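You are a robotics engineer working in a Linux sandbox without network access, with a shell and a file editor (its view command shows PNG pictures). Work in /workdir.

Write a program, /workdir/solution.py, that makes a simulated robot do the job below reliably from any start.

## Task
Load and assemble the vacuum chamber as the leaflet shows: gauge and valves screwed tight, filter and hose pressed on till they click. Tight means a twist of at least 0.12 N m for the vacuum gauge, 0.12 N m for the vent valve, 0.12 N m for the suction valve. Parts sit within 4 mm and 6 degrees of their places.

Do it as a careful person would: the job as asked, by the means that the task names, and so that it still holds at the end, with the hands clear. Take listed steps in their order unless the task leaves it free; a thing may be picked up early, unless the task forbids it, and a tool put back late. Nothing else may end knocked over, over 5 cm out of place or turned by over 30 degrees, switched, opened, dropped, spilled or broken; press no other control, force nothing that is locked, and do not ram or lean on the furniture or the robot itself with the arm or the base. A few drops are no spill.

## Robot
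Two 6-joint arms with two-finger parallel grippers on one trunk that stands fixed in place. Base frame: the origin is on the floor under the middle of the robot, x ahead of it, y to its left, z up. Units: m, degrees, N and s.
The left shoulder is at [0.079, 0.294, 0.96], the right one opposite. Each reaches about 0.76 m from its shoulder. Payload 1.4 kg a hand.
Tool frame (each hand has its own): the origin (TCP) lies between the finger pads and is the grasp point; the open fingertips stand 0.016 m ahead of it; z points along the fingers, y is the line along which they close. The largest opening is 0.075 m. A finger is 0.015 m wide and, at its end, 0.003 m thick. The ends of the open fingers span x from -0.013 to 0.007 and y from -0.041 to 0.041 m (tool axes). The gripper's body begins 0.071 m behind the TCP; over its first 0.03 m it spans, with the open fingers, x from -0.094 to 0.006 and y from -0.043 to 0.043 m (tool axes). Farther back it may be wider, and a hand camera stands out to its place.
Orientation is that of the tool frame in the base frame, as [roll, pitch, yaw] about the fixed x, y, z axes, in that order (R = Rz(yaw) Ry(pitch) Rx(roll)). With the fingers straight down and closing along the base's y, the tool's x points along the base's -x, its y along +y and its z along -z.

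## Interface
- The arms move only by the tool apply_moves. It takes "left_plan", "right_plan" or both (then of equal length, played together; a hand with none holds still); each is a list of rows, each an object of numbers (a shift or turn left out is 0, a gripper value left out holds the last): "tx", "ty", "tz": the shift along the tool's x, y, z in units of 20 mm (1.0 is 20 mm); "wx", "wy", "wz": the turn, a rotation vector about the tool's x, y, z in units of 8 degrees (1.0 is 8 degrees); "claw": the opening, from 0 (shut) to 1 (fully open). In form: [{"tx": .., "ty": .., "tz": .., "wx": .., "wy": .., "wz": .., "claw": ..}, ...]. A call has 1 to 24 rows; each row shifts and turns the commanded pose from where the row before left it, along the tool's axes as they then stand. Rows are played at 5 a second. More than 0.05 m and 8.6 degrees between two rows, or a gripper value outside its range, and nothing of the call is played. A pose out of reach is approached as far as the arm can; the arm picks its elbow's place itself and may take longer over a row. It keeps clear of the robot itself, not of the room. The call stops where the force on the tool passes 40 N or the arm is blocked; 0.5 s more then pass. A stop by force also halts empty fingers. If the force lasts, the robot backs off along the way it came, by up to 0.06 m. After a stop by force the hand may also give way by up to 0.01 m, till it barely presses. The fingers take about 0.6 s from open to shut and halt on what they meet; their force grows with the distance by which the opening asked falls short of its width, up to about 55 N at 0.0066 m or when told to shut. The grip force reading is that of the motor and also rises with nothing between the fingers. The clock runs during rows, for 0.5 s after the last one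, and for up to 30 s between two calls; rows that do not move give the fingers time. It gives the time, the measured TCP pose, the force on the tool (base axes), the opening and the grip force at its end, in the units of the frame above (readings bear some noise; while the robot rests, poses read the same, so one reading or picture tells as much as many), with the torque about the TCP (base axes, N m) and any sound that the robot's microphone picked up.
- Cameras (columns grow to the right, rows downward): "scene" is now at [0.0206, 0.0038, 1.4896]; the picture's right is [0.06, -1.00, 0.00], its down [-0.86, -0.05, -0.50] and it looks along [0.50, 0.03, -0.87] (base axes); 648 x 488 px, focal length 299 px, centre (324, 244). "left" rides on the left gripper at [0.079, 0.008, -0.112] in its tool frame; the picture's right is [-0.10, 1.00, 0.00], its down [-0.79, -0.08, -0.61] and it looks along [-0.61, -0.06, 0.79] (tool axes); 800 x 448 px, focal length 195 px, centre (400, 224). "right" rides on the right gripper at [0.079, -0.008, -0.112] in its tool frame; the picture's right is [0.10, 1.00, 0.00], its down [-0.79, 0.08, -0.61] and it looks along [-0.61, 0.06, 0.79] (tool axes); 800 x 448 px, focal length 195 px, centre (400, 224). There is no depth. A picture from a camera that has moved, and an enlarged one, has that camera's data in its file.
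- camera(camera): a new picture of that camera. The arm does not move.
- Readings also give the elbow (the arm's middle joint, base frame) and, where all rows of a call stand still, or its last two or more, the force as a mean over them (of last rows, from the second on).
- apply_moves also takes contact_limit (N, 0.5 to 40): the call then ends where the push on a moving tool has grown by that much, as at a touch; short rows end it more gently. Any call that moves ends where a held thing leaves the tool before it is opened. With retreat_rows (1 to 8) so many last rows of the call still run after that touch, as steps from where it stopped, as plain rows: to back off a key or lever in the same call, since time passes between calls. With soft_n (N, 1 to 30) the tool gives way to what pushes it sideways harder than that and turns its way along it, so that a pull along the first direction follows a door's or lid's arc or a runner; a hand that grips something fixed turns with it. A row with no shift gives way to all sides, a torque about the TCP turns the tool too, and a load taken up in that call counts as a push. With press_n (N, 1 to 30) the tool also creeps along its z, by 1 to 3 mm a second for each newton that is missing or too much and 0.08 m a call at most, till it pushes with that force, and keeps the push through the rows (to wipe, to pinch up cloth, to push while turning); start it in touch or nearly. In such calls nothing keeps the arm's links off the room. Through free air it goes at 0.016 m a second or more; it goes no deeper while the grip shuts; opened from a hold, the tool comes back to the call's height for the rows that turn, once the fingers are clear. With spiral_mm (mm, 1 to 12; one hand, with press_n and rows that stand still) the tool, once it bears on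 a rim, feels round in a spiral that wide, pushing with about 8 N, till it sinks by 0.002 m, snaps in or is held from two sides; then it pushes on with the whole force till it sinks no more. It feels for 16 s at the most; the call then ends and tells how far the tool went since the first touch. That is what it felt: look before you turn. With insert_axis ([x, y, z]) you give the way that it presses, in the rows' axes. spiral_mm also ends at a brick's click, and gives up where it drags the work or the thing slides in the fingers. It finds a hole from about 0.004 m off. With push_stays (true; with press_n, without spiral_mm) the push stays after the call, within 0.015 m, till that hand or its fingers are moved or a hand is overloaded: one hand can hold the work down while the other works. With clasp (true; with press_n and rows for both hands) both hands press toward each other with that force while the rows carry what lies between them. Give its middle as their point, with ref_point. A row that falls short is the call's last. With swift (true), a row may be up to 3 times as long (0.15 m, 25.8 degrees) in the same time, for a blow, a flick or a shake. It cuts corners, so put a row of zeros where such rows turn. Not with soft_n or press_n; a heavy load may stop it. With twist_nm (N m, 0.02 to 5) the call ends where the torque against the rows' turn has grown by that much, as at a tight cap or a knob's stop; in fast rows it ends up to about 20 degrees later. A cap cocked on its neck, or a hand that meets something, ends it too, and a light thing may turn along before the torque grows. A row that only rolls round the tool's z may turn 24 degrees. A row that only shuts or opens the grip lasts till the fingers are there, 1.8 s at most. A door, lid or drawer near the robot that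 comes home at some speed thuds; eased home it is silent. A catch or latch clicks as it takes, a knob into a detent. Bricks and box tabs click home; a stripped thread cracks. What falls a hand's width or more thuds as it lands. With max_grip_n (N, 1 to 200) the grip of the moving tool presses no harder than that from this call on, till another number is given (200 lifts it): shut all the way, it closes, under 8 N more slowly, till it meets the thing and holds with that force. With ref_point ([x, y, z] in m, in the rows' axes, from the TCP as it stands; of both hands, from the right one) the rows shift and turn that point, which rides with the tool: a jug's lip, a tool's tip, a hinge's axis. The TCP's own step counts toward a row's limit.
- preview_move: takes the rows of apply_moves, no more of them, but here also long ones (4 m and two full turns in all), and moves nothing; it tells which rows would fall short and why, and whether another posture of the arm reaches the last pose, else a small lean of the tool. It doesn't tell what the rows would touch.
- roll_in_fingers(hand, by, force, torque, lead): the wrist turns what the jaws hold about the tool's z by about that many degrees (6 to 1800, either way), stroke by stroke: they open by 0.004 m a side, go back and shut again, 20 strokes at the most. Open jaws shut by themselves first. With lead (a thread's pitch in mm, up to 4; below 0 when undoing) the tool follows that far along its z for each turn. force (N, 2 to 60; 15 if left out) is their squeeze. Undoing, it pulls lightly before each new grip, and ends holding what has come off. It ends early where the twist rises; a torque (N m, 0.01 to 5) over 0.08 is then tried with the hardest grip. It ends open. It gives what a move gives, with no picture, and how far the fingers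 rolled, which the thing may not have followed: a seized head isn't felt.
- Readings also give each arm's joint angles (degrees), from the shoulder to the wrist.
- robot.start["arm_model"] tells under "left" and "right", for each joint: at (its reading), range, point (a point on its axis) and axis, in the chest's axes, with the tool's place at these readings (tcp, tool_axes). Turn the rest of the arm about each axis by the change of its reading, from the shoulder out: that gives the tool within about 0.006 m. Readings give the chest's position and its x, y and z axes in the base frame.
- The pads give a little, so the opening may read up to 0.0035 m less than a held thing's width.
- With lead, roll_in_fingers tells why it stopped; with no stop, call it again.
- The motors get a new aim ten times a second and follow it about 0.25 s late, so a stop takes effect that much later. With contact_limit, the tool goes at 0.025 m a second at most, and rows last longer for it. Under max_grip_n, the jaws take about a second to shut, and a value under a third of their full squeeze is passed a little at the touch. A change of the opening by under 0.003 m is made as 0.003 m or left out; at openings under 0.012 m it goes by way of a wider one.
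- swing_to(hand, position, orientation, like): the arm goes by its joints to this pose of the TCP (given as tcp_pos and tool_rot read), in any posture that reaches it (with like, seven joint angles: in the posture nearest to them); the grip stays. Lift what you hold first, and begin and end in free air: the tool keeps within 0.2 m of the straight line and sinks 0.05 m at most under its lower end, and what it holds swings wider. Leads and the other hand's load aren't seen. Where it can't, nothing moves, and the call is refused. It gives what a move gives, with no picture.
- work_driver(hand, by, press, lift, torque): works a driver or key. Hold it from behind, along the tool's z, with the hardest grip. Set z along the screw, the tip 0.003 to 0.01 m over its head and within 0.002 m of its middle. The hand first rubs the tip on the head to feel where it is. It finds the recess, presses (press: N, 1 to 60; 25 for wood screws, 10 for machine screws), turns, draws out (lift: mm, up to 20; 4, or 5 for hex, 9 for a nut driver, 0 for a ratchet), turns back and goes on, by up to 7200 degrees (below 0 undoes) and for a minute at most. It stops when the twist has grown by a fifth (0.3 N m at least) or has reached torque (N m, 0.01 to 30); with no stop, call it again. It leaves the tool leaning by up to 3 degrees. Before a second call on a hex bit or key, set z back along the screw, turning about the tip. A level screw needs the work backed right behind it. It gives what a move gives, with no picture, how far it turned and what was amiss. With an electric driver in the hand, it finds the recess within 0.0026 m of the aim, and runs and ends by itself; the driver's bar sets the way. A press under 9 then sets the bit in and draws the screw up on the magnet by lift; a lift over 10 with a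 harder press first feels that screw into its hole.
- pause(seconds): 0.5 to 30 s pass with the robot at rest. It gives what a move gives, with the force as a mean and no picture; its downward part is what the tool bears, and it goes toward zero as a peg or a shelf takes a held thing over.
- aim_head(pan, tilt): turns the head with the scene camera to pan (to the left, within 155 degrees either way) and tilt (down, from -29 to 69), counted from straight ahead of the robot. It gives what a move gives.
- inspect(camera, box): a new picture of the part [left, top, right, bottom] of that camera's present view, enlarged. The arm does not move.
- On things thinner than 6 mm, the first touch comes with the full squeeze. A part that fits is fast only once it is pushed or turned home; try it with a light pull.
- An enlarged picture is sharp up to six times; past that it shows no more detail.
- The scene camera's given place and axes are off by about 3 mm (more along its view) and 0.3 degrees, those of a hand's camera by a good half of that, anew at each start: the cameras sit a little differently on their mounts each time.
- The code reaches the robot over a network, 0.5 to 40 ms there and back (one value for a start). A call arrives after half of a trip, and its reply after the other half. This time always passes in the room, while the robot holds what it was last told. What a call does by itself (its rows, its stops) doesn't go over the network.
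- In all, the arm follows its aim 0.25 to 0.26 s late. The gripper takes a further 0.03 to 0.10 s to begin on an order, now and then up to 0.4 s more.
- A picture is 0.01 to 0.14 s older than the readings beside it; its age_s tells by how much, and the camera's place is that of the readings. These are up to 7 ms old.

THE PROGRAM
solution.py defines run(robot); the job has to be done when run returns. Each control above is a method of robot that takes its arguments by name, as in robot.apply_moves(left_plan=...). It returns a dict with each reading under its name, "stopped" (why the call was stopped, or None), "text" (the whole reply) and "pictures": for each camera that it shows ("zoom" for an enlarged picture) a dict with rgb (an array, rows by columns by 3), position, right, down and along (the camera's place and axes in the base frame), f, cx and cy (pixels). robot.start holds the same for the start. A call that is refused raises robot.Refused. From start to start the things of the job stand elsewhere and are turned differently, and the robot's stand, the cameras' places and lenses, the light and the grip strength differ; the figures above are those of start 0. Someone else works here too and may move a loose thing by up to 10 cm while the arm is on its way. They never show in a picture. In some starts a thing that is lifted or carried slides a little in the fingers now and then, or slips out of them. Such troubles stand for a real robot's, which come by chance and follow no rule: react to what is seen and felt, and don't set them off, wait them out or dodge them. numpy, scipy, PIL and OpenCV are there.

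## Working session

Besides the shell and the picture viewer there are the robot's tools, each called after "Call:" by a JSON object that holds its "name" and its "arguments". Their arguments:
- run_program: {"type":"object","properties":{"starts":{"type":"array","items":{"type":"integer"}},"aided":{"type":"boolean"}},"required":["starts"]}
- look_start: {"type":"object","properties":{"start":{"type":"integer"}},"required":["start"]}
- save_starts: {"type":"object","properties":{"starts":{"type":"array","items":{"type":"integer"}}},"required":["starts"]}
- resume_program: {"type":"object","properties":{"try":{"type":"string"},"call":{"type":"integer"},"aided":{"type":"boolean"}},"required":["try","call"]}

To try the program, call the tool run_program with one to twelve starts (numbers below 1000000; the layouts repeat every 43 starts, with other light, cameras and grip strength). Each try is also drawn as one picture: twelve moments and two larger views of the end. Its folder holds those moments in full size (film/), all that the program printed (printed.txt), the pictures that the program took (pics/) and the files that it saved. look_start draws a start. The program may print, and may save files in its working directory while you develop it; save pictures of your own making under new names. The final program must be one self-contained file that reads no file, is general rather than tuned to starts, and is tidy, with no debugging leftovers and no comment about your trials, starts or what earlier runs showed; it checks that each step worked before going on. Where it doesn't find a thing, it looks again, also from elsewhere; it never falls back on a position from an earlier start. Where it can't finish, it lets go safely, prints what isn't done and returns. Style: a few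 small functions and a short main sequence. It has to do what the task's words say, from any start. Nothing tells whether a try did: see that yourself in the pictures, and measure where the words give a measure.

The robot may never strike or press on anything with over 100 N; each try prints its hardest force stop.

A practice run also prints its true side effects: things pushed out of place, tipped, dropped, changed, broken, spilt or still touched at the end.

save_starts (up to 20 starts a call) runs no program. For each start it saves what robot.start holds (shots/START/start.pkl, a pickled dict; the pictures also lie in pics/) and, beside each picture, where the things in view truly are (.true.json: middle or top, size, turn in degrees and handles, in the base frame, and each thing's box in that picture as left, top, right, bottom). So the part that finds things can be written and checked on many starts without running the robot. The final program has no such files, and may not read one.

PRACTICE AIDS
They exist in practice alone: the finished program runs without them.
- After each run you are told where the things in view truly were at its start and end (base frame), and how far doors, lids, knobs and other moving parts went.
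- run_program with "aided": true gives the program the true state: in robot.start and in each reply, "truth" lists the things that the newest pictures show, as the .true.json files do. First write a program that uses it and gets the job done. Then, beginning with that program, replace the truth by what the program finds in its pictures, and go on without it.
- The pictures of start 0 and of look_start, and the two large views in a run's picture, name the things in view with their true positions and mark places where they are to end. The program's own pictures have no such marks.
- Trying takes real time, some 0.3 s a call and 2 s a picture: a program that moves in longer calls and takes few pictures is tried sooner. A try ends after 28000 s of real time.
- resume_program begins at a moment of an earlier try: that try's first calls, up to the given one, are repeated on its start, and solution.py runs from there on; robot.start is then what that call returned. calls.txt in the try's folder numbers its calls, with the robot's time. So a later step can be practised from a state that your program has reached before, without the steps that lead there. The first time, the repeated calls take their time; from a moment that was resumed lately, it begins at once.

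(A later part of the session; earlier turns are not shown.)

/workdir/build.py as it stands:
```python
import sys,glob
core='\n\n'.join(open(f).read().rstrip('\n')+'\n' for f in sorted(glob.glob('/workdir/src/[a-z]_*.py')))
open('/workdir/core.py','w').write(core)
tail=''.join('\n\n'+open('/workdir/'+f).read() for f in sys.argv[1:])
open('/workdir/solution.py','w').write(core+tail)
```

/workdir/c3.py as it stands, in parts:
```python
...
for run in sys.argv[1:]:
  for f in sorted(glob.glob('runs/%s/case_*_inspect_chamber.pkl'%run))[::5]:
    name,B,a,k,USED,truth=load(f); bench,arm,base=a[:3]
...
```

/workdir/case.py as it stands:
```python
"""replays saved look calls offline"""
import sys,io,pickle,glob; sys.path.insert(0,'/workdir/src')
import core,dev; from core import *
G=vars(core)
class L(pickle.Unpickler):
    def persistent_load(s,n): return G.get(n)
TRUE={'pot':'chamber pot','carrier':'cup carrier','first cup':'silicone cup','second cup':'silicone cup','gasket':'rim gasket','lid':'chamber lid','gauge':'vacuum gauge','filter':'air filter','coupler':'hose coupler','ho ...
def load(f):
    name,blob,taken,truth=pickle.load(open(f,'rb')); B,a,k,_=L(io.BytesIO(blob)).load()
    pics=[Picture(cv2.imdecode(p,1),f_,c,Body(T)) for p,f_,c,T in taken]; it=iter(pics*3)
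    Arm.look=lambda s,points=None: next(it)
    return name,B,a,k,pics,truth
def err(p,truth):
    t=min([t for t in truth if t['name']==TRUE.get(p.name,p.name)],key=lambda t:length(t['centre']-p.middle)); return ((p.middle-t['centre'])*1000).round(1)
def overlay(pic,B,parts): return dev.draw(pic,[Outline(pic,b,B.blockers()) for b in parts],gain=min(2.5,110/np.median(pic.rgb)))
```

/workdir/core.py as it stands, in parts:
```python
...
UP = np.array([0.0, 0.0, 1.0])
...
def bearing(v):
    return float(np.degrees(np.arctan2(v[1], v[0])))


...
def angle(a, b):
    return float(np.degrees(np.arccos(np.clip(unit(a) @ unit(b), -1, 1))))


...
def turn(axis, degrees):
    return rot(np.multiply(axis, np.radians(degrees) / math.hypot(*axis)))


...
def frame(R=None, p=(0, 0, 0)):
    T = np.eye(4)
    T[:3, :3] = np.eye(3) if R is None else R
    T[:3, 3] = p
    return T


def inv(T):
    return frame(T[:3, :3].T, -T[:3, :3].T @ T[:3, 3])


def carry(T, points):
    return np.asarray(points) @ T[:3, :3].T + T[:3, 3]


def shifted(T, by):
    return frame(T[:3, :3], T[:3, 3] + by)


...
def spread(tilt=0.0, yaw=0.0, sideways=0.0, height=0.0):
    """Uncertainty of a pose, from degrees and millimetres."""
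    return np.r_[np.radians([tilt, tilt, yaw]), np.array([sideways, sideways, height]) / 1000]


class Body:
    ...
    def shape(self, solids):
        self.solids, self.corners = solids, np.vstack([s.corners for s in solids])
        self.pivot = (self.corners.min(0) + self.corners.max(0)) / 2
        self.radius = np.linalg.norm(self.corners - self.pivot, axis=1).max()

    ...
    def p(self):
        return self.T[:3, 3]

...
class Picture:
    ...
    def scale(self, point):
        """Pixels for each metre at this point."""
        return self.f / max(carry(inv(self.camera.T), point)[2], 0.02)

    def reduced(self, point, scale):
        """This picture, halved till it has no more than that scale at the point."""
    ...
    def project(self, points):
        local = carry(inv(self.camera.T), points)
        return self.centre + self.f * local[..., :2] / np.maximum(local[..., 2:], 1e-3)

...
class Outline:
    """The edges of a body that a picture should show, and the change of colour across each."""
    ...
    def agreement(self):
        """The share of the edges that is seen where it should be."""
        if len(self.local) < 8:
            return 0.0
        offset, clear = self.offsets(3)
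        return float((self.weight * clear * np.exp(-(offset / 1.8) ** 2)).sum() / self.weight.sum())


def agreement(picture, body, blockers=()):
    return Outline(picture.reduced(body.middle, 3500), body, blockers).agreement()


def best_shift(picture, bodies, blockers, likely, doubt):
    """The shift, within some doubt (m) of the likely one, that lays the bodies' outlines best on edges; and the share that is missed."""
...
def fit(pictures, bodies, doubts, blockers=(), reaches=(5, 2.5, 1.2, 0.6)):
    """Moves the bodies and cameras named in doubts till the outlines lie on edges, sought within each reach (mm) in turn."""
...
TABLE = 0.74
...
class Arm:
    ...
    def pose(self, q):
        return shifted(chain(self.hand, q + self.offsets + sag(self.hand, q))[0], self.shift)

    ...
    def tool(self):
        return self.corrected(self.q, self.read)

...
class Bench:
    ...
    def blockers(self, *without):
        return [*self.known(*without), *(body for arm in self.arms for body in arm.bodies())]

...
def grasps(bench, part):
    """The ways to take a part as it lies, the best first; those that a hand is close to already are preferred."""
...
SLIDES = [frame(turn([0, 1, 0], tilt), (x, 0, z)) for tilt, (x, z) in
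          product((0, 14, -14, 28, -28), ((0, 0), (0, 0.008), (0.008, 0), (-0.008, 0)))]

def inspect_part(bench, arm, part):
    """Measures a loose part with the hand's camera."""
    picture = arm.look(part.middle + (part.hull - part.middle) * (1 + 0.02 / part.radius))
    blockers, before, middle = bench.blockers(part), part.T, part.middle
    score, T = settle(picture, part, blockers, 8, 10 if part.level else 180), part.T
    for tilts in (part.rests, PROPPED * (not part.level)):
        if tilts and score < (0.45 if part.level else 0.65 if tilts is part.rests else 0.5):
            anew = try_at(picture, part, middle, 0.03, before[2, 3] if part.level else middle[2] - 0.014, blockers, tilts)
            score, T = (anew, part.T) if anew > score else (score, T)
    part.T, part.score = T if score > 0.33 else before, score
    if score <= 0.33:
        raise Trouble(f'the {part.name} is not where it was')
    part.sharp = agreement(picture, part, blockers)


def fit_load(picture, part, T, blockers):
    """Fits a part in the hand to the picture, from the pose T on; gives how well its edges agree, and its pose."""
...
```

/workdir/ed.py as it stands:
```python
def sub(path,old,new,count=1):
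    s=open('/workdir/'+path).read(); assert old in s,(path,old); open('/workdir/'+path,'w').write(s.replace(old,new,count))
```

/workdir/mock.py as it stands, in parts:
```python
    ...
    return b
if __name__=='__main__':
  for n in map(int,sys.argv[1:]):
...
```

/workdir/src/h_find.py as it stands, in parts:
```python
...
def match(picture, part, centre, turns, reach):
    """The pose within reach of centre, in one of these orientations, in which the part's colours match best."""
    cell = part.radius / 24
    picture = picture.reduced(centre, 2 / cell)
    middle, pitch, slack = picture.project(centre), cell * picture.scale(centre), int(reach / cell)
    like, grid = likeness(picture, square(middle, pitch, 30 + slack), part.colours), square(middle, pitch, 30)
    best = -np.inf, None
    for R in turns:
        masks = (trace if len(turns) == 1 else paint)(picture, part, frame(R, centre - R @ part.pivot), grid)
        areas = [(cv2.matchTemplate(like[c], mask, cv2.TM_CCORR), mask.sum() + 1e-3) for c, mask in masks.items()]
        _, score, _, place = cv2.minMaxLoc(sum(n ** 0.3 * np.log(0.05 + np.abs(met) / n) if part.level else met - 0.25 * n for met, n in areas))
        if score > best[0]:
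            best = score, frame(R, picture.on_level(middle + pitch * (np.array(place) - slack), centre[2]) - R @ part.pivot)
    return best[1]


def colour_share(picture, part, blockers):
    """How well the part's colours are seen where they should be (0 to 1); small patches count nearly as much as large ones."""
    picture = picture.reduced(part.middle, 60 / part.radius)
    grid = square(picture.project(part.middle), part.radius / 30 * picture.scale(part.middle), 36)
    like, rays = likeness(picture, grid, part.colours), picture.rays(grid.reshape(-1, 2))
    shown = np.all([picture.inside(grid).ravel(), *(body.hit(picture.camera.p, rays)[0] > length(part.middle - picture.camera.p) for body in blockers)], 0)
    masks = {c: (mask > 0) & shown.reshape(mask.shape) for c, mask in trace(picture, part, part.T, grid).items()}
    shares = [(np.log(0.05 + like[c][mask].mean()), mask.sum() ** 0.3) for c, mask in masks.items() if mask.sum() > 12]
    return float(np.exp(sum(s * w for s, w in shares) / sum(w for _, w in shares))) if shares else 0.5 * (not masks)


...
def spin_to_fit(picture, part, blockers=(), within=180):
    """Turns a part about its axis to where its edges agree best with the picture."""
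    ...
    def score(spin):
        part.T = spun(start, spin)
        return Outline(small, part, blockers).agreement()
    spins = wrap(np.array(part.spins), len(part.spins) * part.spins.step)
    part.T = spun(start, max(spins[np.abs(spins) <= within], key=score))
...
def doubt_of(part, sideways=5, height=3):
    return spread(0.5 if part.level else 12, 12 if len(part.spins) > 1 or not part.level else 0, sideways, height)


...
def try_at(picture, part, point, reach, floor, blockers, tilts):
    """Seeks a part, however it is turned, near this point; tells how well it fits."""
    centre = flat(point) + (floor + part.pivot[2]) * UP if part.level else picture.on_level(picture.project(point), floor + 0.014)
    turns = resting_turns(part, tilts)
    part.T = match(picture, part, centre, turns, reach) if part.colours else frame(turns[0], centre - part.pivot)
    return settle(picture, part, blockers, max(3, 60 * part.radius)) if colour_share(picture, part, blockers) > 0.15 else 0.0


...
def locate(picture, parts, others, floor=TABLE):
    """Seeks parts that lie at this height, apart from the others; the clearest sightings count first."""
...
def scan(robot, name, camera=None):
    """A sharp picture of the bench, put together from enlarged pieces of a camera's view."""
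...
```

```bash
cd /workdir && python - <<'E'
from ed import sub
sub('src/h_find.py',"if part.level else met - 0.25 * n for met, n in areas))","if strict else met - 0.25 * n for met, n in areas))")
sub('src/h_find.py',"""    best = -np.inf, None
    for R in turns:""","""    best, strict = (-np.inf, None), part.level and part.holds
    for R in turns:""")
sub('src/h_find.py',"else 0.5 * (not masks)","else 0.7 * (not masks)")
sub('src/h_find.py',"""        return Outline(small, part, blockers).agreement()
""","""        outline = Outline(small, part, blockers)
        return (outline.agreement() - 0.3) * outline.weight.sum()
""")
E
python build.py; cat > c5.py <<'E'
from case import *
import os
ims=[]
def crop(pic,B,p):
    im=overlay(pic,B,[p]); s=im.shape[1]/pic.size[0]; c=pic.project(p.middle)*s; r=p.radius*1.25*pic.scale(p.middle)*s
    return cv2.warpAffine(im,np.array([[130/r,0,130-130/r*c[0]],[0,130/r,130-130/r*c[1]]]),(260,260),flags=cv2.INTER_AREA)
def go(files):
  for f in files:
    name,B,a,k,pics,truth=load(f); arm=a[1]; p=a[2] if name=='inspect_part' else arm.load
    try: getattr(core,name)(*a,**k); r='ok'
    except Trouble as e: r='TROUBLE'
    t=[t for t in truth if t['name']==TRUE.get(p.name,p.name)]
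    tag='%s %s %s'%(f.split('/')[1][2:].replace('_start','/'),f.split('_')[-3],name[8:])
    print(tag,r,'sharp %.2f'%p.sharp,'tilt %.0f/%s'%(angle(p.axis,UP),t[0]['tilt'] if t else '?'))
    im=crop(pics[0],B,p); cv2.putText(im,tag+' %.2f'%p.sharp,(2,12),0,0.4,(0,255,255)); ims.append(im)
  ims.extend([ims[0]*0]*(-len(ims)%5)); cv2.imwrite('v/m.jpg',np.vstack([np.hstack(ims[i:i+5]) for i in range(0,len(ims),5)]))
def cases(pattern,part):
    return [f for f in sorted(glob.glob('runs/'+pattern)) for g in [glob.glob(f.replace('case_','f').rsplit('_inspect',1)[0]+'_*'+part+'.jpg')] if g]
if __name__=='__main__': go(cases(sys.argv[1],sys.argv[2])[slice(*eval(sys.argv[3] if len(sys.argv)>3 else '(20,)'))])
E
python c5.py '034*/case*inspect_part.pkl' coupler '(0,25)'
```

```text
4/14 0718 part ok sharp 0.73 tilt 90/90
4/14 0721 part ok sharp 0.73 tilt 90/90
4/14 0748 part ok sharp 0.61 tilt 20/8
4/14 0750 part ok sharp 0.77 tilt 8/8
4/14 0753 part ok sharp 0.76 tilt 8/8
4/25 0689 part ok sharp 0.73 tilt 90/90
4/25 0692 part ok sharp 0.72 tilt 90/90
4/25 0719 part TROUBLE sharp 0.84 tilt 0/90
4/25 0794 part ok sharp 0.75 tilt 92/90
4/25 0797 part ok sharp 0.77 tilt 89/90
4/25 0827 part ok sharp 0.73 tilt 90/90
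4/25 0831 part ok sharp 0.74 tilt 91/90
4/25 0833 part ok sharp 0.78 tilt 91/90
4/25 0835 part ok sharp 0.77 tilt 89/90
4/25 0839 part ok sharp 0.76 tilt 89/90
4/3 0729 part ok sharp 0.76 tilt 91/90
4/3 0732 part ok sharp 0.74 tilt 90/90
4/3 0796 part ok sharp 0.75 tilt 91/90
4/3 0799 part ok sharp 0.75 tilt 91/90
4/3 0829 part ok sharp 0.74 tilt 91/90
4/3 0832 part ok sharp 0.77 tilt 91/90
4/3 0861 part ok sharp 0.75 tilt 91/90
4/3 0864 part ok sharp 0.76 tilt 91/90
4/3 0892 part ok sharp 0.76 tilt 91/90
4/3 0895 part ok sharp 0.76 tilt 91/90
```

View /workdir/v/m.jpg

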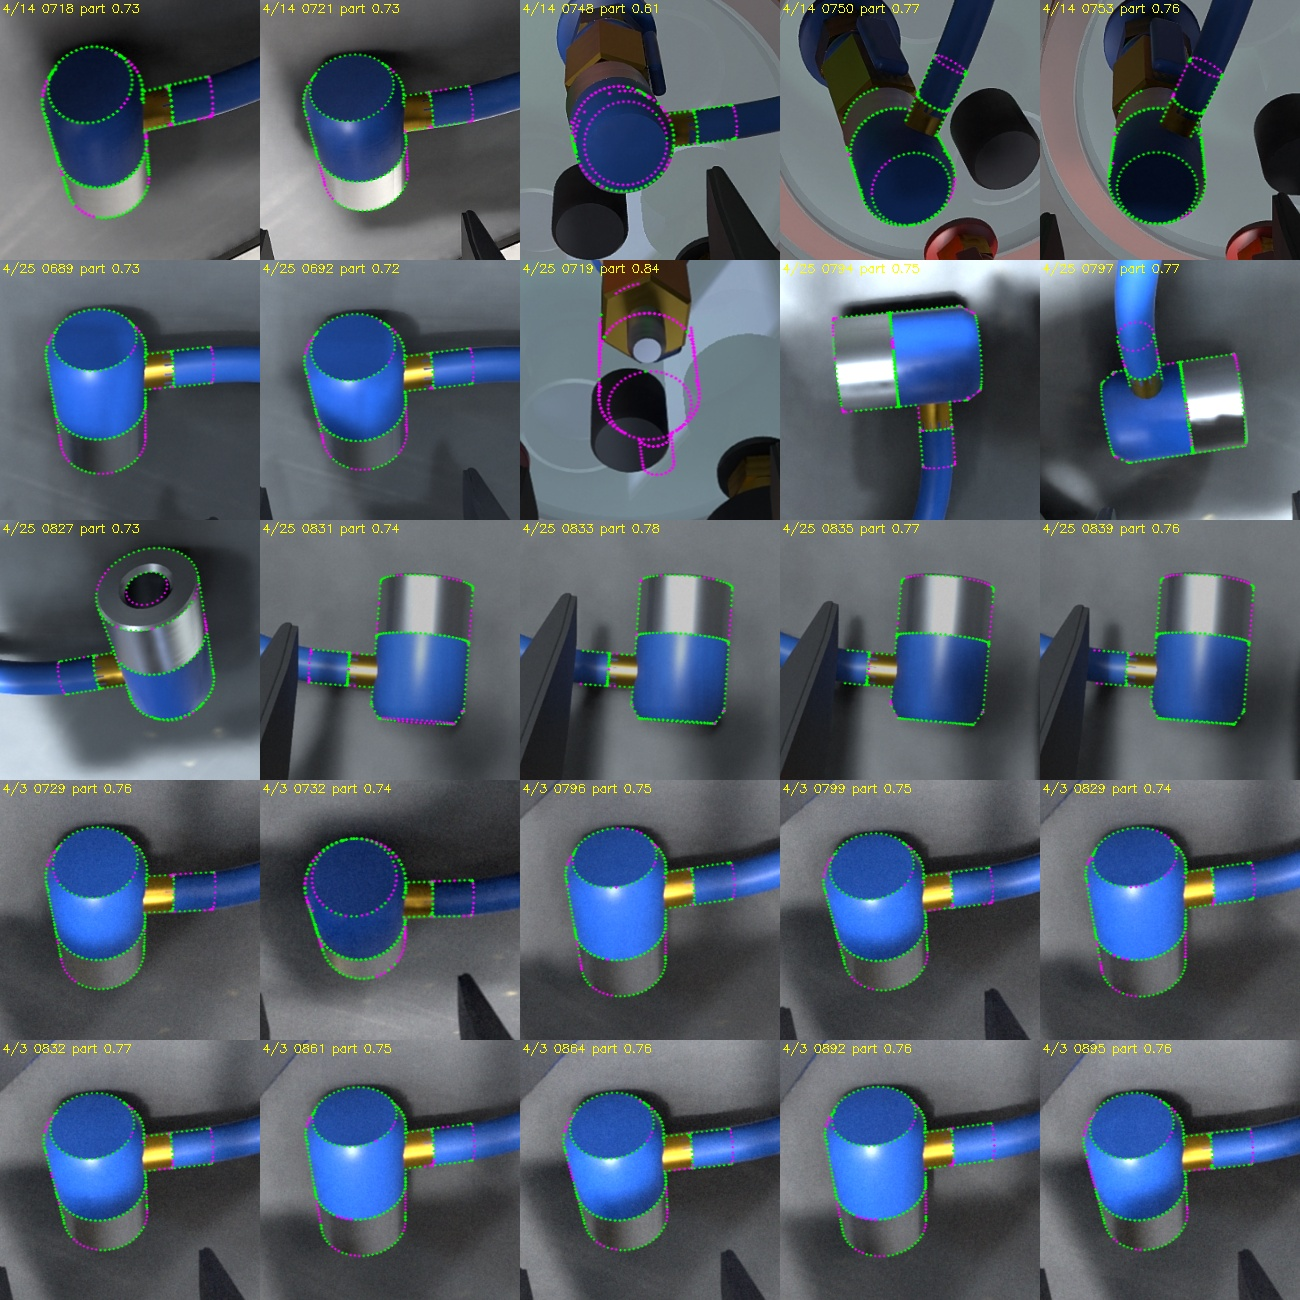

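```bash
cd /workdir && python c5.py '034*/case*inspect_load.pkl' coupler '(0,60,3)' | tr '\n' ';'
```

```text
4/14 0725 load ok sharp 0.69 tilt 89/90;4/14 0738 load ok sharp 0.80 tilt 2/1;4/25 0699 load ok sharp 0.85 tilt 2/2;4/25 0843 load ok sharp 0.83 tilt 93/91;4/25 0857 load ok sharp 0.73 tilt 0/1;4/3 0739 load ok sharp 0.67 tilt 2/10;4/3 0749 load ok sharp 0.56 tilt 1/11;4/3 0762 load ok sharp 0.55 tilt 1/11;4/3 0774 load ok sharp 0.66 tilt 7/12;4/3 0836 load ok sharp 0.80 tilt 91/90;4/3 0871 load ok sharp 0.80 tilt 2/2;4/3 0930 load ok sharp 0.79 tilt 90/89;4/3 0964 load ok sharp 0.85 tilt 2/2;4/5 0868 load ok sharp 0.79 tilt 0/1;4/5 0975 load ok sharp 0.81 tilt 89/90;4/7 0801 load ok sharp 0.79 tilt 89/89;4/7 0813 load ok sharp 0.57 tilt 0/2;
```

View /workdir/v/m.jpg

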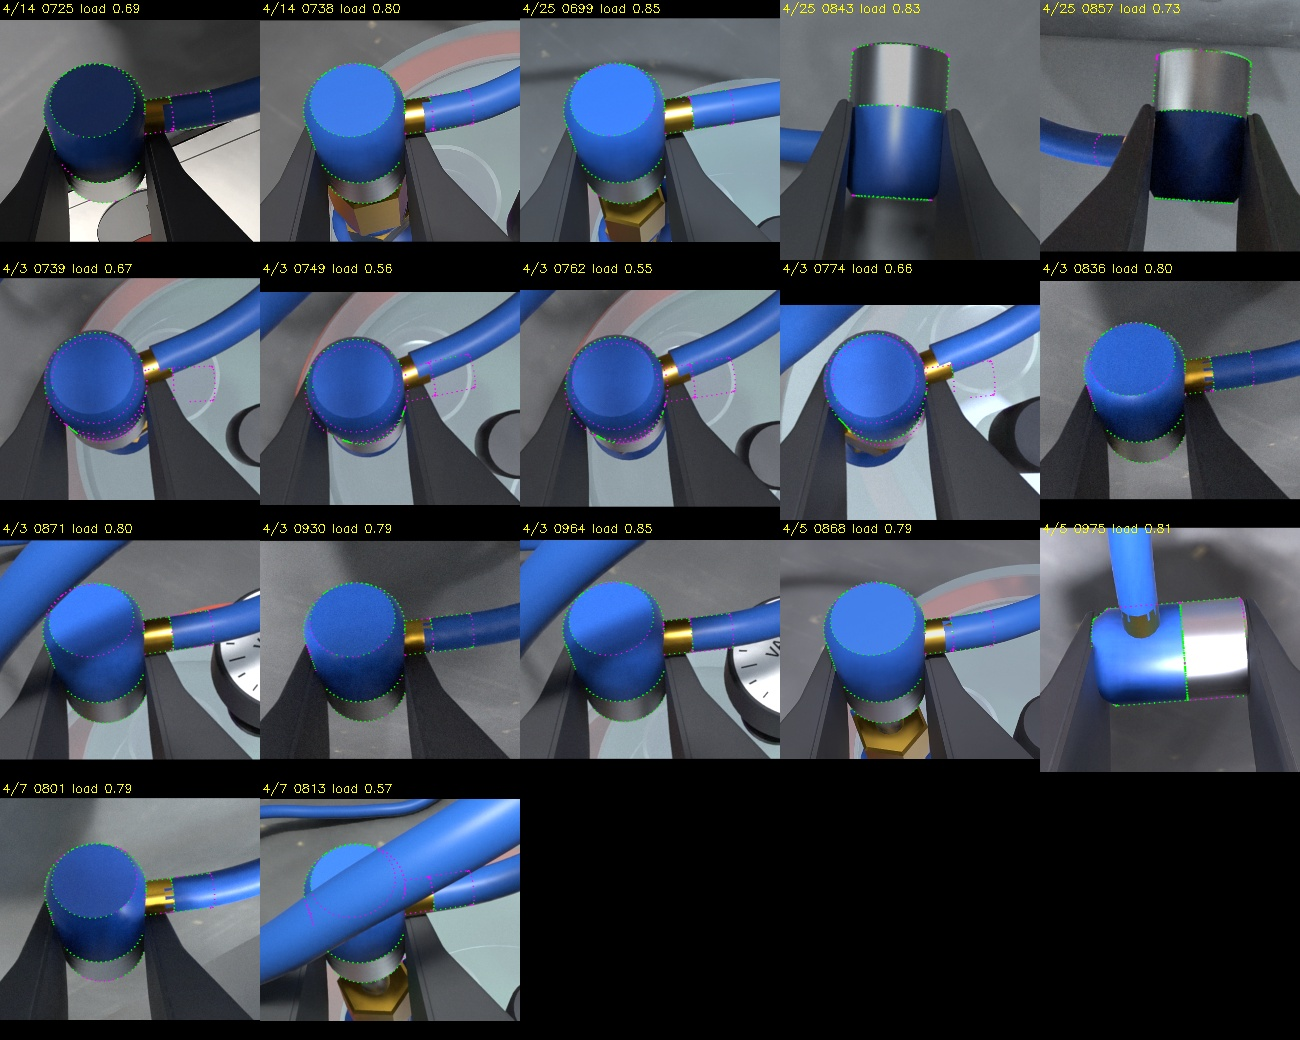

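```bash
cd /workdir && cat > c6.py <<'E'
from c5 import *
import time
name,B,a,k,pics,truth=load(sys.argv[1]); arm=a[1]; p=arm.load; bl=B.blockers(p); held=arm.held
t=[t for t in truth if t['name']==TRUE.get(p.name,p.name)][0]; print(t['tilt'],p.sharp,(held[:3,3]*1000).round(1),held[:3,:3].round(2))
for s in SLIDES:
    t0=time.process_time(); sharp,T=fit_load(pics[0],p,arm.tool@s@held,bl); o=Outline(pics[0].reduced(p.middle,8000),p,bl)
    print('%.2f fine %.2f tilt %.0f spin %.0f'%(sharp,o.agreement(),angle(p.axis,UP),bearing((inv(arm.tool@held)@T)[:3,0])),(inv(arm.tool)@T)[:3,3].round(4)*1000,'%.1fs'%(time.process_time()-t0))
E
python c6.py runs/034_start3/case_0736_inspect_load.pkl
```

```text
90 0.738321516293536 [-6.5 -0.1 15.9] [[-0.04  0.67  0.74]
 [ 1.    0.05  0.  ]
 [-0.04  0.74 -0.67]]
0.70 fine 0.54 tilt 83 spin 20 [-5.4 -1.2 18.7] 0.1s
0.70 fine 0.51 tilt 84 spin 20 [-6.8 -1.4 20.4] 0.1s
0.71 fine 0.53 tilt 83 spin 20 [-5.1 -1.1 18.3] 0.1s
0.67 fine 0.49 tilt 83 spin -3 [-5.4 -1.1 18.6] 0.1s
0.63 fine 0.47 tilt 73 spin -0 [-1.6  0.3 22.2] 0.1s
0.66 fine 0.51 tilt 75 spin 17 [-3.  -0.3 22.2] 0.1s
0.63 fine 0.46 tilt 73 spin 0 [-1.4  0.2 22. ] 0.1s
0.60 fine 0.45 tilt 76 spin -6 [-3.2 -1.1 21.6] 0.1s
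0.52 fine 0.38 tilt 100 spin 2 [-9.7 -3.7 12.4] 0.1s
0.58 fine 0.36 tilt 100 spin 18 [-14.4   1.6  21.9] 0.1s
0.27 fine 0.20 tilt 105 spin 33 [-4.4  0.2 10.4] 0.1s
0.53 fine 0.37 tilt 102 spin 0 [-11.6  -4.   14.6] 0.1s
0.71 fine 0.58 tilt 69 spin 16 [ 0.5 -3.4 22.1] 0.1s
0.80 fine 0.65 tilt 69 spin -28 [ 0.  -3.5 23.1] 0.1s
0.67 fine 0.55 tilt 69 spin 17 [ 2.3 -2.9 18.5] 0.1s
0.76 fine 0.63 tilt 69 spin -32 [ 0.7 -3.4 21.7] 0.1s
0.50 fine 0.33 tilt 114 spin 30 [-14.2  -4.5  10.6] 0.1s
0.36 fine 0.17 tilt 122 spin 8 [-16.9   2.5  19.3] 0.1s
0.33 fine 0.24 tilt 119 spin 5 [-9.7  2.4 10.6] 0.1s
0.43 fine 0.31 tilt 117 spin 28 [-15.8  -2.   11.6] 0.1s
```

```bash
cd /workdir && cat > c6.py <<'E'
from c5 import *
import time
name,B,a,k,pics,truth=load(sys.argv[1]); arm=a[1]; p=arm.load; bl=B.blockers(p); held=arm.held; pic=pics[0]
t=[t for t in truth if t['name']==TRUE.get(p.name,p.name)][0]; print(t['tilt'],p.sharp)
res=[]
def note(tag,T):
    o=Outline(pic.reduced(p.middle,6000),p,bl); ev=(o.agreement()-0.3)*o.weight.sum()
    res.append((ev,'%s ev %.0f n %.0f sharp %.2f fine %.2f col %.2f tilt %.0f spin %.0f %s'%(tag,ev,o.weight.sum(),agreement(pic,p,bl),o.agreement(),colour_share(pic,p,bl),angle(p.axis,UP),bearing((inv(arm.tool@held)@T)[:3,0]),(inv(arm.tool)@T)[:3,3].round(4)*1000),T))
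for i,s in enumerate(SLIDES):
    sharp,T=fit_load(pic,p,arm.tool@s@held,bl); note('S%d'%i,T)
for tilt in (-21,-14,-7,0,7,14,21):
    R0=(arm.tool@frame(turn([0,1,0],tilt))@held)[:3,:3]
    T=match(pic,p,carry(arm.tool@held,p.pivot),[R0@turn(UP,s) for s in range(-45,46,15)],0.012)
    p.T=T; fit([pic],[p],{p:spread(4,8,2,2)},bl,(2,1,0.5)); note('M%d'%tilt,p.T)
res.sort(key=lambda r:-r[0]); ims=[]
for r in res[:10]: print(r[1]); p.T=r[2]; ims.append(crop(pic,B,p))
cv2.imwrite('v/m.jpg',np.vstack([np.hstack(ims[:5]),np.hstack(ims[5:])]))
E
python c6.py runs/034_start3/case_0736_inspect_load.pkl
```

```text
90 0.738321516293536
S13 ev 86 n 245 sharp 0.80 fine 0.65 col 0.38 tilt 69 spin -28 [ 0.  -3.5 23.1]
S12 ev 83 n 302 sharp 0.71 fine 0.58 col 0.65 tilt 69 spin 16 [ 0.5 -3.4 22.1]
S15 ev 82 n 249 sharp 0.76 fine 0.63 col 0.37 tilt 69 spin -32 [ 0.7 -3.4 21.7]
S14 ev 77 n 309 sharp 0.67 fine 0.55 col 0.62 tilt 69 spin 17 [ 2.3 -2.9 18.5]
S0 ev 69 n 292 sharp 0.70 fine 0.54 col 0.67 tilt 83 spin 20 [-5.4 -1.2 18.7]
S2 ev 68 n 292 sharp 0.71 fine 0.53 col 0.66 tilt 83 spin 20 [-5.1 -1.1 18.3]
S1 ev 58 n 284 sharp 0.70 fine 0.51 col 0.64 tilt 84 spin 20 [-6.8 -1.4 20.4]
S5 ev 56 n 266 sharp 0.66 fine 0.51 col 0.65 tilt 75 spin 17 [-3.  -0.3 22.2]
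S3 ev 52 n 270 sharp 0.67 fine 0.49 col 0.62 tilt 83 spin -3 [-5.4 -1.1 18.6]
S9 ev 49 n 239 sharp 0.58 fine 0.50 col 0.56 tilt 100 spin 18 [-14.4   1.6  21.9]
```

View /workdir/v/m.jpg

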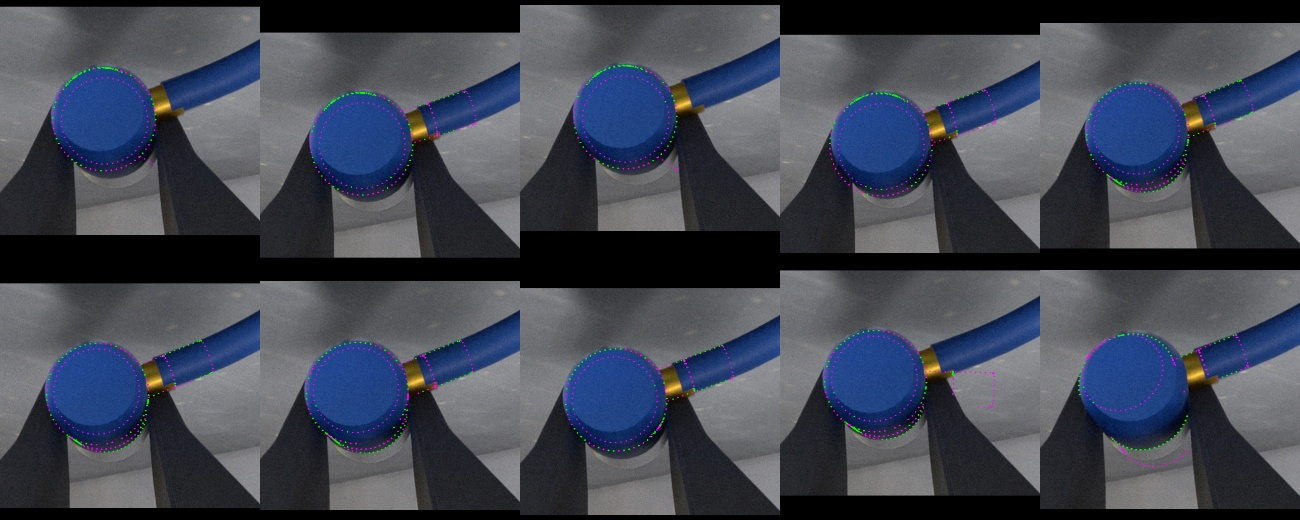

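```bash
cd /workdir && cat > c6.py <<'E'
from c5 import *
import time
def ev_of(pic,p,bl):
    o=Outline(pic.reduced(p.middle,6000),p,bl); return (o.agreement()-0.3)*o.weight.sum()
def glob_fit(pic,p,T,bl):
    p.T=T; keyed=len(p.spins)>1
    p.T=shifted(p.T,best_shift(pic,[p],bl,np.zeros(3),0.004)[0])
    fit([pic],[p],{p:spread(3,5*keyed,2,2)},bl,(1.5,))
    if keyed and not p.level: spin_to_fit(pic,p,bl,45)
    fit([pic],[p],{p:spread(3,5*keyed,2,2)},bl,(1.2,0.8,0.5))
    return p.T
if __name__=='__main__':
  name,B,a,k,pics,truth=load(sys.argv[1]); arm=a[1]; p=arm.load; bl=B.blockers(p); held=arm.held; pic=pics[0]
  t=[t for t in truth if t['name']==TRUE.get(p.name,p.name)][0]; print(t['tilt'],p.sharp)
  res=[]
  def note(tag,T):
    o=Outline(pic.reduced(p.middle,6000),p,bl); ev=ev_of(pic,p,bl)
    res.append((ev,'%s ev %.0f n %.0f sharp %.2f fine %.2f tilt %.0f spin %.0f %s'%(tag,ev,o.weight.sum(),agreement(pic,p,bl),o.agreement(),angle(p.axis,UP),bearing((inv(arm.tool@held)@T)[:3,0]),(inv(arm.tool)@T)[:3,3].round(4)*1000),T))
  t0=time.process_time()
  for tilt in (-28,-21,-14,-7,0,7,14,21,28):
    note('G%d'%tilt,glob_fit(pic,p,arm.tool@frame(turn([0,1,0],tilt))@held,bl))
  print(time.process_time()-t0)
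  res.sort(key=lambda r:-r[0]); ims=[]
  for r in res[:5]: print(r[1]); p.T=r[2]; ims.append(crop(pic,B,p))
  cv2.imwrite('v/m.jpg',np.hstack(ims[:5]))
E
python c6.py runs/034_start3/case_0736_inspect_load.pkl
```

```text
90 0.738321516293536
1.88745449
G0 ev 50 n 262 sharp 0.60 fine 0.49 tilt 87 spin -2 [-7.1 -0.3 17.8]
G7 ev 49 n 274 sharp 0.66 fine 0.48 tilt 83 spin -0 [-5.4 -1.2 18.6]
G21 ev 47 n 217 sharp 0.75 fine 0.52 tilt 71 spin -28 [-1.4 -0.5 23.2]
G28 ev 42 n 250 sharp 0.58 fine 0.47 tilt 64 spin -27 [ 4.2 -1.1 18.2]
G-14 ev 35 n 209 sharp 0.52 fine 0.47 tilt 102 spin -29 [-10.   -0.   11.5]
```

View /workdir/v/m.jpg

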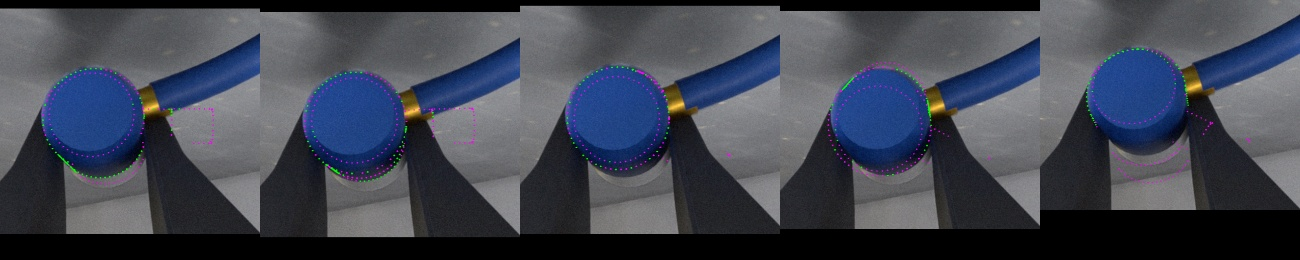

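```bash
cd /workdir && cat > c7.py <<'E'
from case import *
import time
for f in sorted(glob.glob('runs/034_start14/state_*.pkl')+glob.glob('runs/034_start7/state_*.pkl')+glob.glob('runs/034_start25/state_*.pkl'),key=lambda f:(f.split('/')[1],int(f.split('_')[-1][:-4]))):
    B,tag=L(open(f,'rb')).load(); lid=B.parts['lid']
    if lid.base is None: continue
    g=grasps(B,lid); print(f[9:],tag,len(g),[(x.arm.hand,round(x.cost,1),round(1000*x.pose[2,3]),round(1000*x.opening),round(angle(x.pose[:3,2],-UP))) for x in g[:2]])
E
python c7.py
```

```text
start14/state_204.pkl gauge 150 [('left', np.float64(1.5), 36, 49, 0), ('left', np.float64(1.5), 36, 49, 0)]
start14/state_320.pkl suction valve 58 [('left', np.float64(1.5), 36, 49, 0), ('left', np.float64(1.6), 36, 49, 10)]
start14/state_468.pkl vent valve 43 [('left', np.float64(1.5), 36, 49, 0), ('left', np.float64(1.6), 36, 49, 10)]
start14/state_623.pkl filter 15 [('left', np.float64(1.8), 38, 49, 10), ('left', np.float64(1.8), 37, 49, 20)]
start14/state_715.pkl coupler 2 [('left', np.float64(2.3), 38, 38, 30), ('right', np.float64(3.2), 38, 38, 30)]
start25/state_239.pkl gauge 73 [('left', np.float64(1.6), 36, 49, 10), ('left', np.float64(1.6), 36, 49, 20)]
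start25/state_397.pkl suction valve 35 [('left', np.float64(1.1), 36, 49, 10), ('left', np.float64(1.1), 36, 49, 20)]
start25/state_540.pkl vent valve 29 [('left', np.float64(1.6), 36, 49, 10), ('left', np.float64(1.6), 36, 49, 20)]
start25/state_659.pkl filter 11 [('left', np.float64(2.0), 38, 49, 10), ('left', np.float64(2.1), 38, 49, 30)]
start25/state_687.pkl coupler 11 [('left', np.float64(2.0), 38, 49, 10), ('left', np.float64(2.1), 38, 49, 30)]
start25/state_729.pkl filter 11 [('left', np.float64(2.0), 38, 49, 10), ('left', np.float64(2.1), 38, 49, 30)]
start25/state_792.pkl coupler 1 [('left', np.float64(2.3), 38, 38, 30)]
start25/state_824.pkl coupler 1 [('left', np.float64(2.3), 38, 38, 30)]
start7/state_289.pkl gauge 127 [('left', np.float64(1.5), 36, 49, 0), ('left', np.float64(1.5), 36, 49, 0)]
start7/state_322.pkl suction valve 127 [('left', np.float64(1.5), 36, 49, 0), ('left', np.float64(1.5), 36, 49, 0)]
start7/state_465.pkl vent valve 103 [('left', np.float64(1.5), 36, 49, 0), ('left', np.float64(1.5), 36, 49, 0)]
start7/state_627.pkl gauge 73 [('left', np.float64(1.5), 36, 49, 0), ('left', np.float64(1.5), 36, 49, 0)]
start7/state_757.pkl filter 14 [('left', np.float64(1.8), 38, 49, 10), ('left', np.float64(1.8), 37, 49, 20)]
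start7/state_790.pkl coupler 1 [('left', np.float64(2.3), 38, 38, 30)]
```

```bash
cd /workdir && grep -h "END chamber lid" runs/034_start{3,13,20}/out.txt; python - <<'E'
from ed import sub
sub('src/h_find.py',"""    return spread(0.5 if part.level else 12, 12 if""","""    return spread(12 if not part.level else 0.5 if part.p[2] < TABLE + 0.04 else 6, 12 if""")
E
python build.py; cat > c8.py <<'E'
from case import *
import time,os
class Rb:
    def __init__(s,P): s.P=list(P)
    def camera(s,camera): return {'pictures':{'scene':s.P.pop(0)}}
    def inspect(s,camera,box): return {'pictures':{'zoom':s.P.pop(0)}}
def scans(run):
    for f in sorted(glob.glob('runs/%s/state_*.pkl'%run),key=lambda f:int(f.split('_')[-1][:-4])):
        n=int(f.split('_')[-1][:-4]); calls=open('runs/%s/calls.txt'%run).read().split('\n')
        k=n
        while 'inspect' in calls[k-1]: k-=1
        if n-k>5: yield f,k,n
if __name__=='__main__':
  print(os.listdir('runs/034_start20/pics')[:5],len(os.listdir('runs/034_start20/pics')))
  print(list(scans('034_start20')))
E
python c8.py; sed -n 1,55p src/dev.py | grep -n -A14 "def pics\|class Log"
```

```text
[966 1768s] END chamber lid [-31.  11.  67.] -86.0 0
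[884 1643s] END chamber lid [ -4. -13.  66.] -86.0 5
[497 1152s] END chamber lid [-1. 12. 66.] -73.0 4
['011_zoom.png', '482_zoom.json', '252_zoom.png', '477_zoom.json', '196_zoom.json'] 452
[('runs/034_start20/state_140.pkl', 132, 140), ('runs/034_start20/state_204.pkl', 196, 204), ('runs/034_start20/state_219.pkl', 211, 219), ('runs/034_start20/state_343.pkl', 335, 343), ('runs/034_start20/state_377.pkl', 369, 377), ('runs/034_start20/state_405.pkl', 397, 405), ('runs/034_start20/state_422.pkl', 414, 422), ('runs/034_start20/state_462.pkl', 454, 462), ('runs/034_start20/state_490.pkl', 482, 490)]
4:class Log:
5-    def __init__(self, robot):
6-        self._r=robot; self.start=robot.start; self.Refused=robot.Refused; self.n=0; self.npic=0
7-        self.f=open('log.pkl','wb'); self.tag=''; self.t=0; self.truth=robot.start.get('truth') or []; self.peak=''
8-        self._dump('start',{},robot.start)
9-    def _dump(self,name,k,r):
10-        c={a:b for a,b in r.items() if a!='pictures'}
11-        c['pictures']={a:{x:y for x,y in b.items() if x!='rgb'} for a,b in r.get('pictures',{}).items()}
12-        pickle.dump(dict(n=self.n,call=name,args=k,reply=c,npic=self.npic,tag=self.tag,real=time.time()),self.f); self.f.flush()
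13-    def __getattr__(self,name):
14-        fn=getattr(self._r,name)
15-        def call(**k):
16-            r=fn(**k); self.n+=1; self.last=r; self.t=r.get('time_s',self.t)
17-            if r.get('pictures') and r.get('truth'): self.truth=r['truth']+[t for t in self.truth if t['name'] not in [u['name'] for u in r['truth']]]
18-            if name=='apply_moves' and len(k.get('left_plan',k.get('right_plan')))>3:
--
29:def pics(path,upto=1e9):
30-    import cv2,glob
31-    files=sorted(glob.glob(path+'/pics/*.png'),key=lambda f:int(f.split('/')[-1].split('_')[0])); out=[]; last=None
32-    byk={}
33-    for f in files: byk.setdefault(f.split('_')[-1][:-4],[]).append(f)
34-    L=load(path)
35-    need={}
36-    for e in L:
37-        for c in e['reply']['pictures']: need[c]=need.get(c,0)+1
38-    for c in byk: byk[c]=byk[c][max(0,len(byk[c])-need.get(c,0)):]
39-    for e in L:
40-        if e['n']>upto: break
41-        if 'left_tcp_pos' in e['reply']: last=e['reply']
42-        for c,p in e['reply']['pictures'].items():
43-            if not byk.get(c): continue
```

```bash
cd /workdir && sed -n 43,55p src/dev.py; cat > c9.py <<'E'
from c8 import *
def pics_in(run,a,b):
    out=[]
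    for e in dev.load('runs/'+run):
        if a<=e['n']<=b:
            for c,p in e['reply']['pictures'].items():
                f='runs/%s/pics/%03d_%s.png'%(run,e['n'],c)
                out.append(dict(p,rgb=cv2.imread(f)[...,::-1].copy(),truth=e['reply'].get('truth')))
    return out
for run in sys.argv[1:]:
  m=0
  for f,k,n in scans(run):
    B,tag=L(open(f,'rb')).load(); lid,gasket=B.parts['lid'],B.parts['gasket']
    if lid.base is None: continue
    m+=1
    if m>4: break
    P=pics_in(run,k,n); pic=scan(Rb(P),'scene'); tr={t['name']:t for t in P[0]['truth']}
    locate(pic,[gasket],[],gasket.p[2]); s=try_at(pic,lid,lid.middle,0.04,lid.p[2],[],(0,))
    print(run,n,'gasket %.2f'%gasket.score,'lid %.2f'%s,'off',None if gasket.T is None else ((lid.p-gasket.p)*1000).round(),'tilt %.0f yaw %.0f'%(angle(lid.axis,UP),bearing(lid.T[:3,0])),'true',((np.array(tr['chamber lid']['centre'])-tr['rim gasket']['centre'])*1000).round(),tr['chamber lid']['tilt'],tr['chamber lid']['yaw'],flush=True)
E
python c9.py 034_start20 034_start3 034_start13 034_start5 034_start25 034_start7
```

```text
            if not byk.get(c): continue
            f=byk[c].pop(0)
            out.append(dict(p,rgb=cv2.imread(f)[:,:,::-1].copy(),n=e['n'],tag=e['tag'],cam=e['args'].get('camera',c),kind=c,state=last,file=f,truth=e['reply'].get('truth')))
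    return out
def draw(pic,outlines,scale=1,gain=1.0):
    import cv2
    im=cv2.convertScaleAbs(cv2.resize(np.ascontiguousarray(pic.rgb[:,:,::-1]),None,fx=scale,fy=scale,interpolation=cv2.INTER_CUBIC),alpha=gain)
    for o in outlines:
        if o.picture is not pic or not len(o.local): continue
        off,cl=o.offsets(3)
        for (u,v),f,c in zip((o.pixels()+0.5)*scale-0.5,off,cl):
            cv2.circle(im,(int(u*16),int(v*16)),14,(0,255,0) if abs(f)<1.3 and c>0.3 else (255,0,255),-1,cv2.LINE_AA,4)
    return im[ WARN:0@0.303] global loadsave.cpp:275 findDecoder imread_('runs/034_start20/pics/196_scene.png'): can't open/read file: check file path/integrity
Traceback (most recent call last):
  File "/workdir/c9.py", line 17, in <module>
    P=pics_in(run,k,n); pic=scan(Rb(P),'scene'); tr={t['name']:t for t in P[0]['truth']}
  File "/workdir/c9.py", line 8, in pics_in
    out.append(dict(p,rgb=cv2.imread(f)[...,::-1].copy(),truth=e['reply'].get('truth')))
                          ~~~~~~~~~~~~~^^^^^^^^^^
TypeError: 'NoneType' object is not subscriptable
```

```bash
cd /workdir && python - <<'E'
from ed import sub
sub('src/dev.py',"def pics(path,upto=1e9):","def pics(path,upto=1e9,since=0):")
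sub('src/dev.py',"            f=byk[c].pop(0)\n","            f=byk[c].pop(0)\n            if e['n']<since: continue\n")
sub('c9.py',"P=pics_in(run,k,n)","P=dev.pics('runs/'+run,n,k)")
E
python c9.py 034_start20 034_start3 034_start13 034_start5 034_start25 034_start7
```

```text
034_start20 204 gasket 0.00 lid 0.56 off None tilt 0 yaw -90 true [ 0.  1. 21.] 0 -90.0
034_start20 219 gasket 0.00 lid 0.56 off None tilt 0 yaw -90 true [ 0.  1. 21.] 0 -90.0
034_start20 343 gasket 0.00 lid 0.50 off None tilt 4 yaw -73 true [ 1. 12. 27.] 4 -73.0
034_start20 377 gasket 0.00 lid 0.49 off None tilt 4 yaw -73 true [ 1. 12. 27.] 4 -73.0
034_start3 224 gasket 0.00 lid 0.62 off None tilt 0 yaw -91 true [ 0. -1. 21.] 0 -91.0
034_start3 530 gasket 0.00 lid 0.58 off None tilt 1 yaw -91 true [ 1. -1. 21.] 0 -91.0
034_start3 794 gasket 0.31 lid 0.56 off [-28.  11.  11.] tilt 1 yaw -86 true [-31.  11.  28.] 0 -86.0
034_start3 827 gasket 0.31 lid 0.56 off [-28.  11.  11.] tilt 1 yaw -86 true [-31.  11.  28.] 0 -86.0
034_start13 219 gasket 0.00 lid 0.62 off None tilt 1 yaw -89 true [ 0.  0. 21.] 0 -89.0
034_start13 584 gasket 0.27 lid 0.49 off [ 3. -1.  8.] tilt 0 yaw -89 true [ 1. -1. 21.] 0 -89.0
034_start13 640 gasket 0.28 lid 0.51 off [ -4. -14.  10.] tilt 5 yaw -86 true [ -6. -13.  27.] 5 -86.0
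034_start13 675 gasket 0.29 lid 0.51 off [ -3. -15.  10.] tilt 5 yaw -86 true [ -5. -14.  27.] 5 -86.0
034_start5 260 gasket 0.00 lid 0.63 off None tilt 0 yaw -90 true [-1.  1. 21.] 0 -90.0
034_start5 703 gasket 0.00 lid 0.53 off None tilt 0 yaw -89 true [-1.  0. 21.] 0 -89.0
034_start5 730 gasket 0.00 lid 0.53 off None tilt 1 yaw -89 true [-1.  0. 21.] 0 -89.0
034_start5 852 gasket 0.00 lid 0.52 off None tilt 1 yaw -89 true [-1.  0. 21.] 0 -89.0
034_start25 239 gasket 0.30 lid 0.61 off [ 2. -1.  5.] tilt 1 yaw -89 true [ 0. -1. 21.] 0 -89.0
034_start25 687 gasket 0.00 lid 0.54 off None tilt 0 yaw -90 true [-2.  0. 21.] 0 -90.0
034_start25 729 gasket 0.00 lid 0.54 off None tilt 0 yaw -90 true [-1.  0. 21.] 0 -90.0
034_start25 824 gasket 0.00 lid 0.53 off None tilt 1 yaw -90 true [-1.  0. 21.] 0 -90.0
034_start7 289 gasket 0.00 lid 0.63 off None tilt 1 yaw -91 true [-1. -1. 21.] 0 -91.0
034_start7 322 gasket 0.00 lid 0.63 off None tilt 1 yaw -91 true [-1. -1. 21.] 0 -91.0
034_start7 627 gasket 0.28 lid 0.49 off [ 1. -3.  6.] tilt 1 yaw -94 true [-1.  0. 21.] 0 -92.0
```

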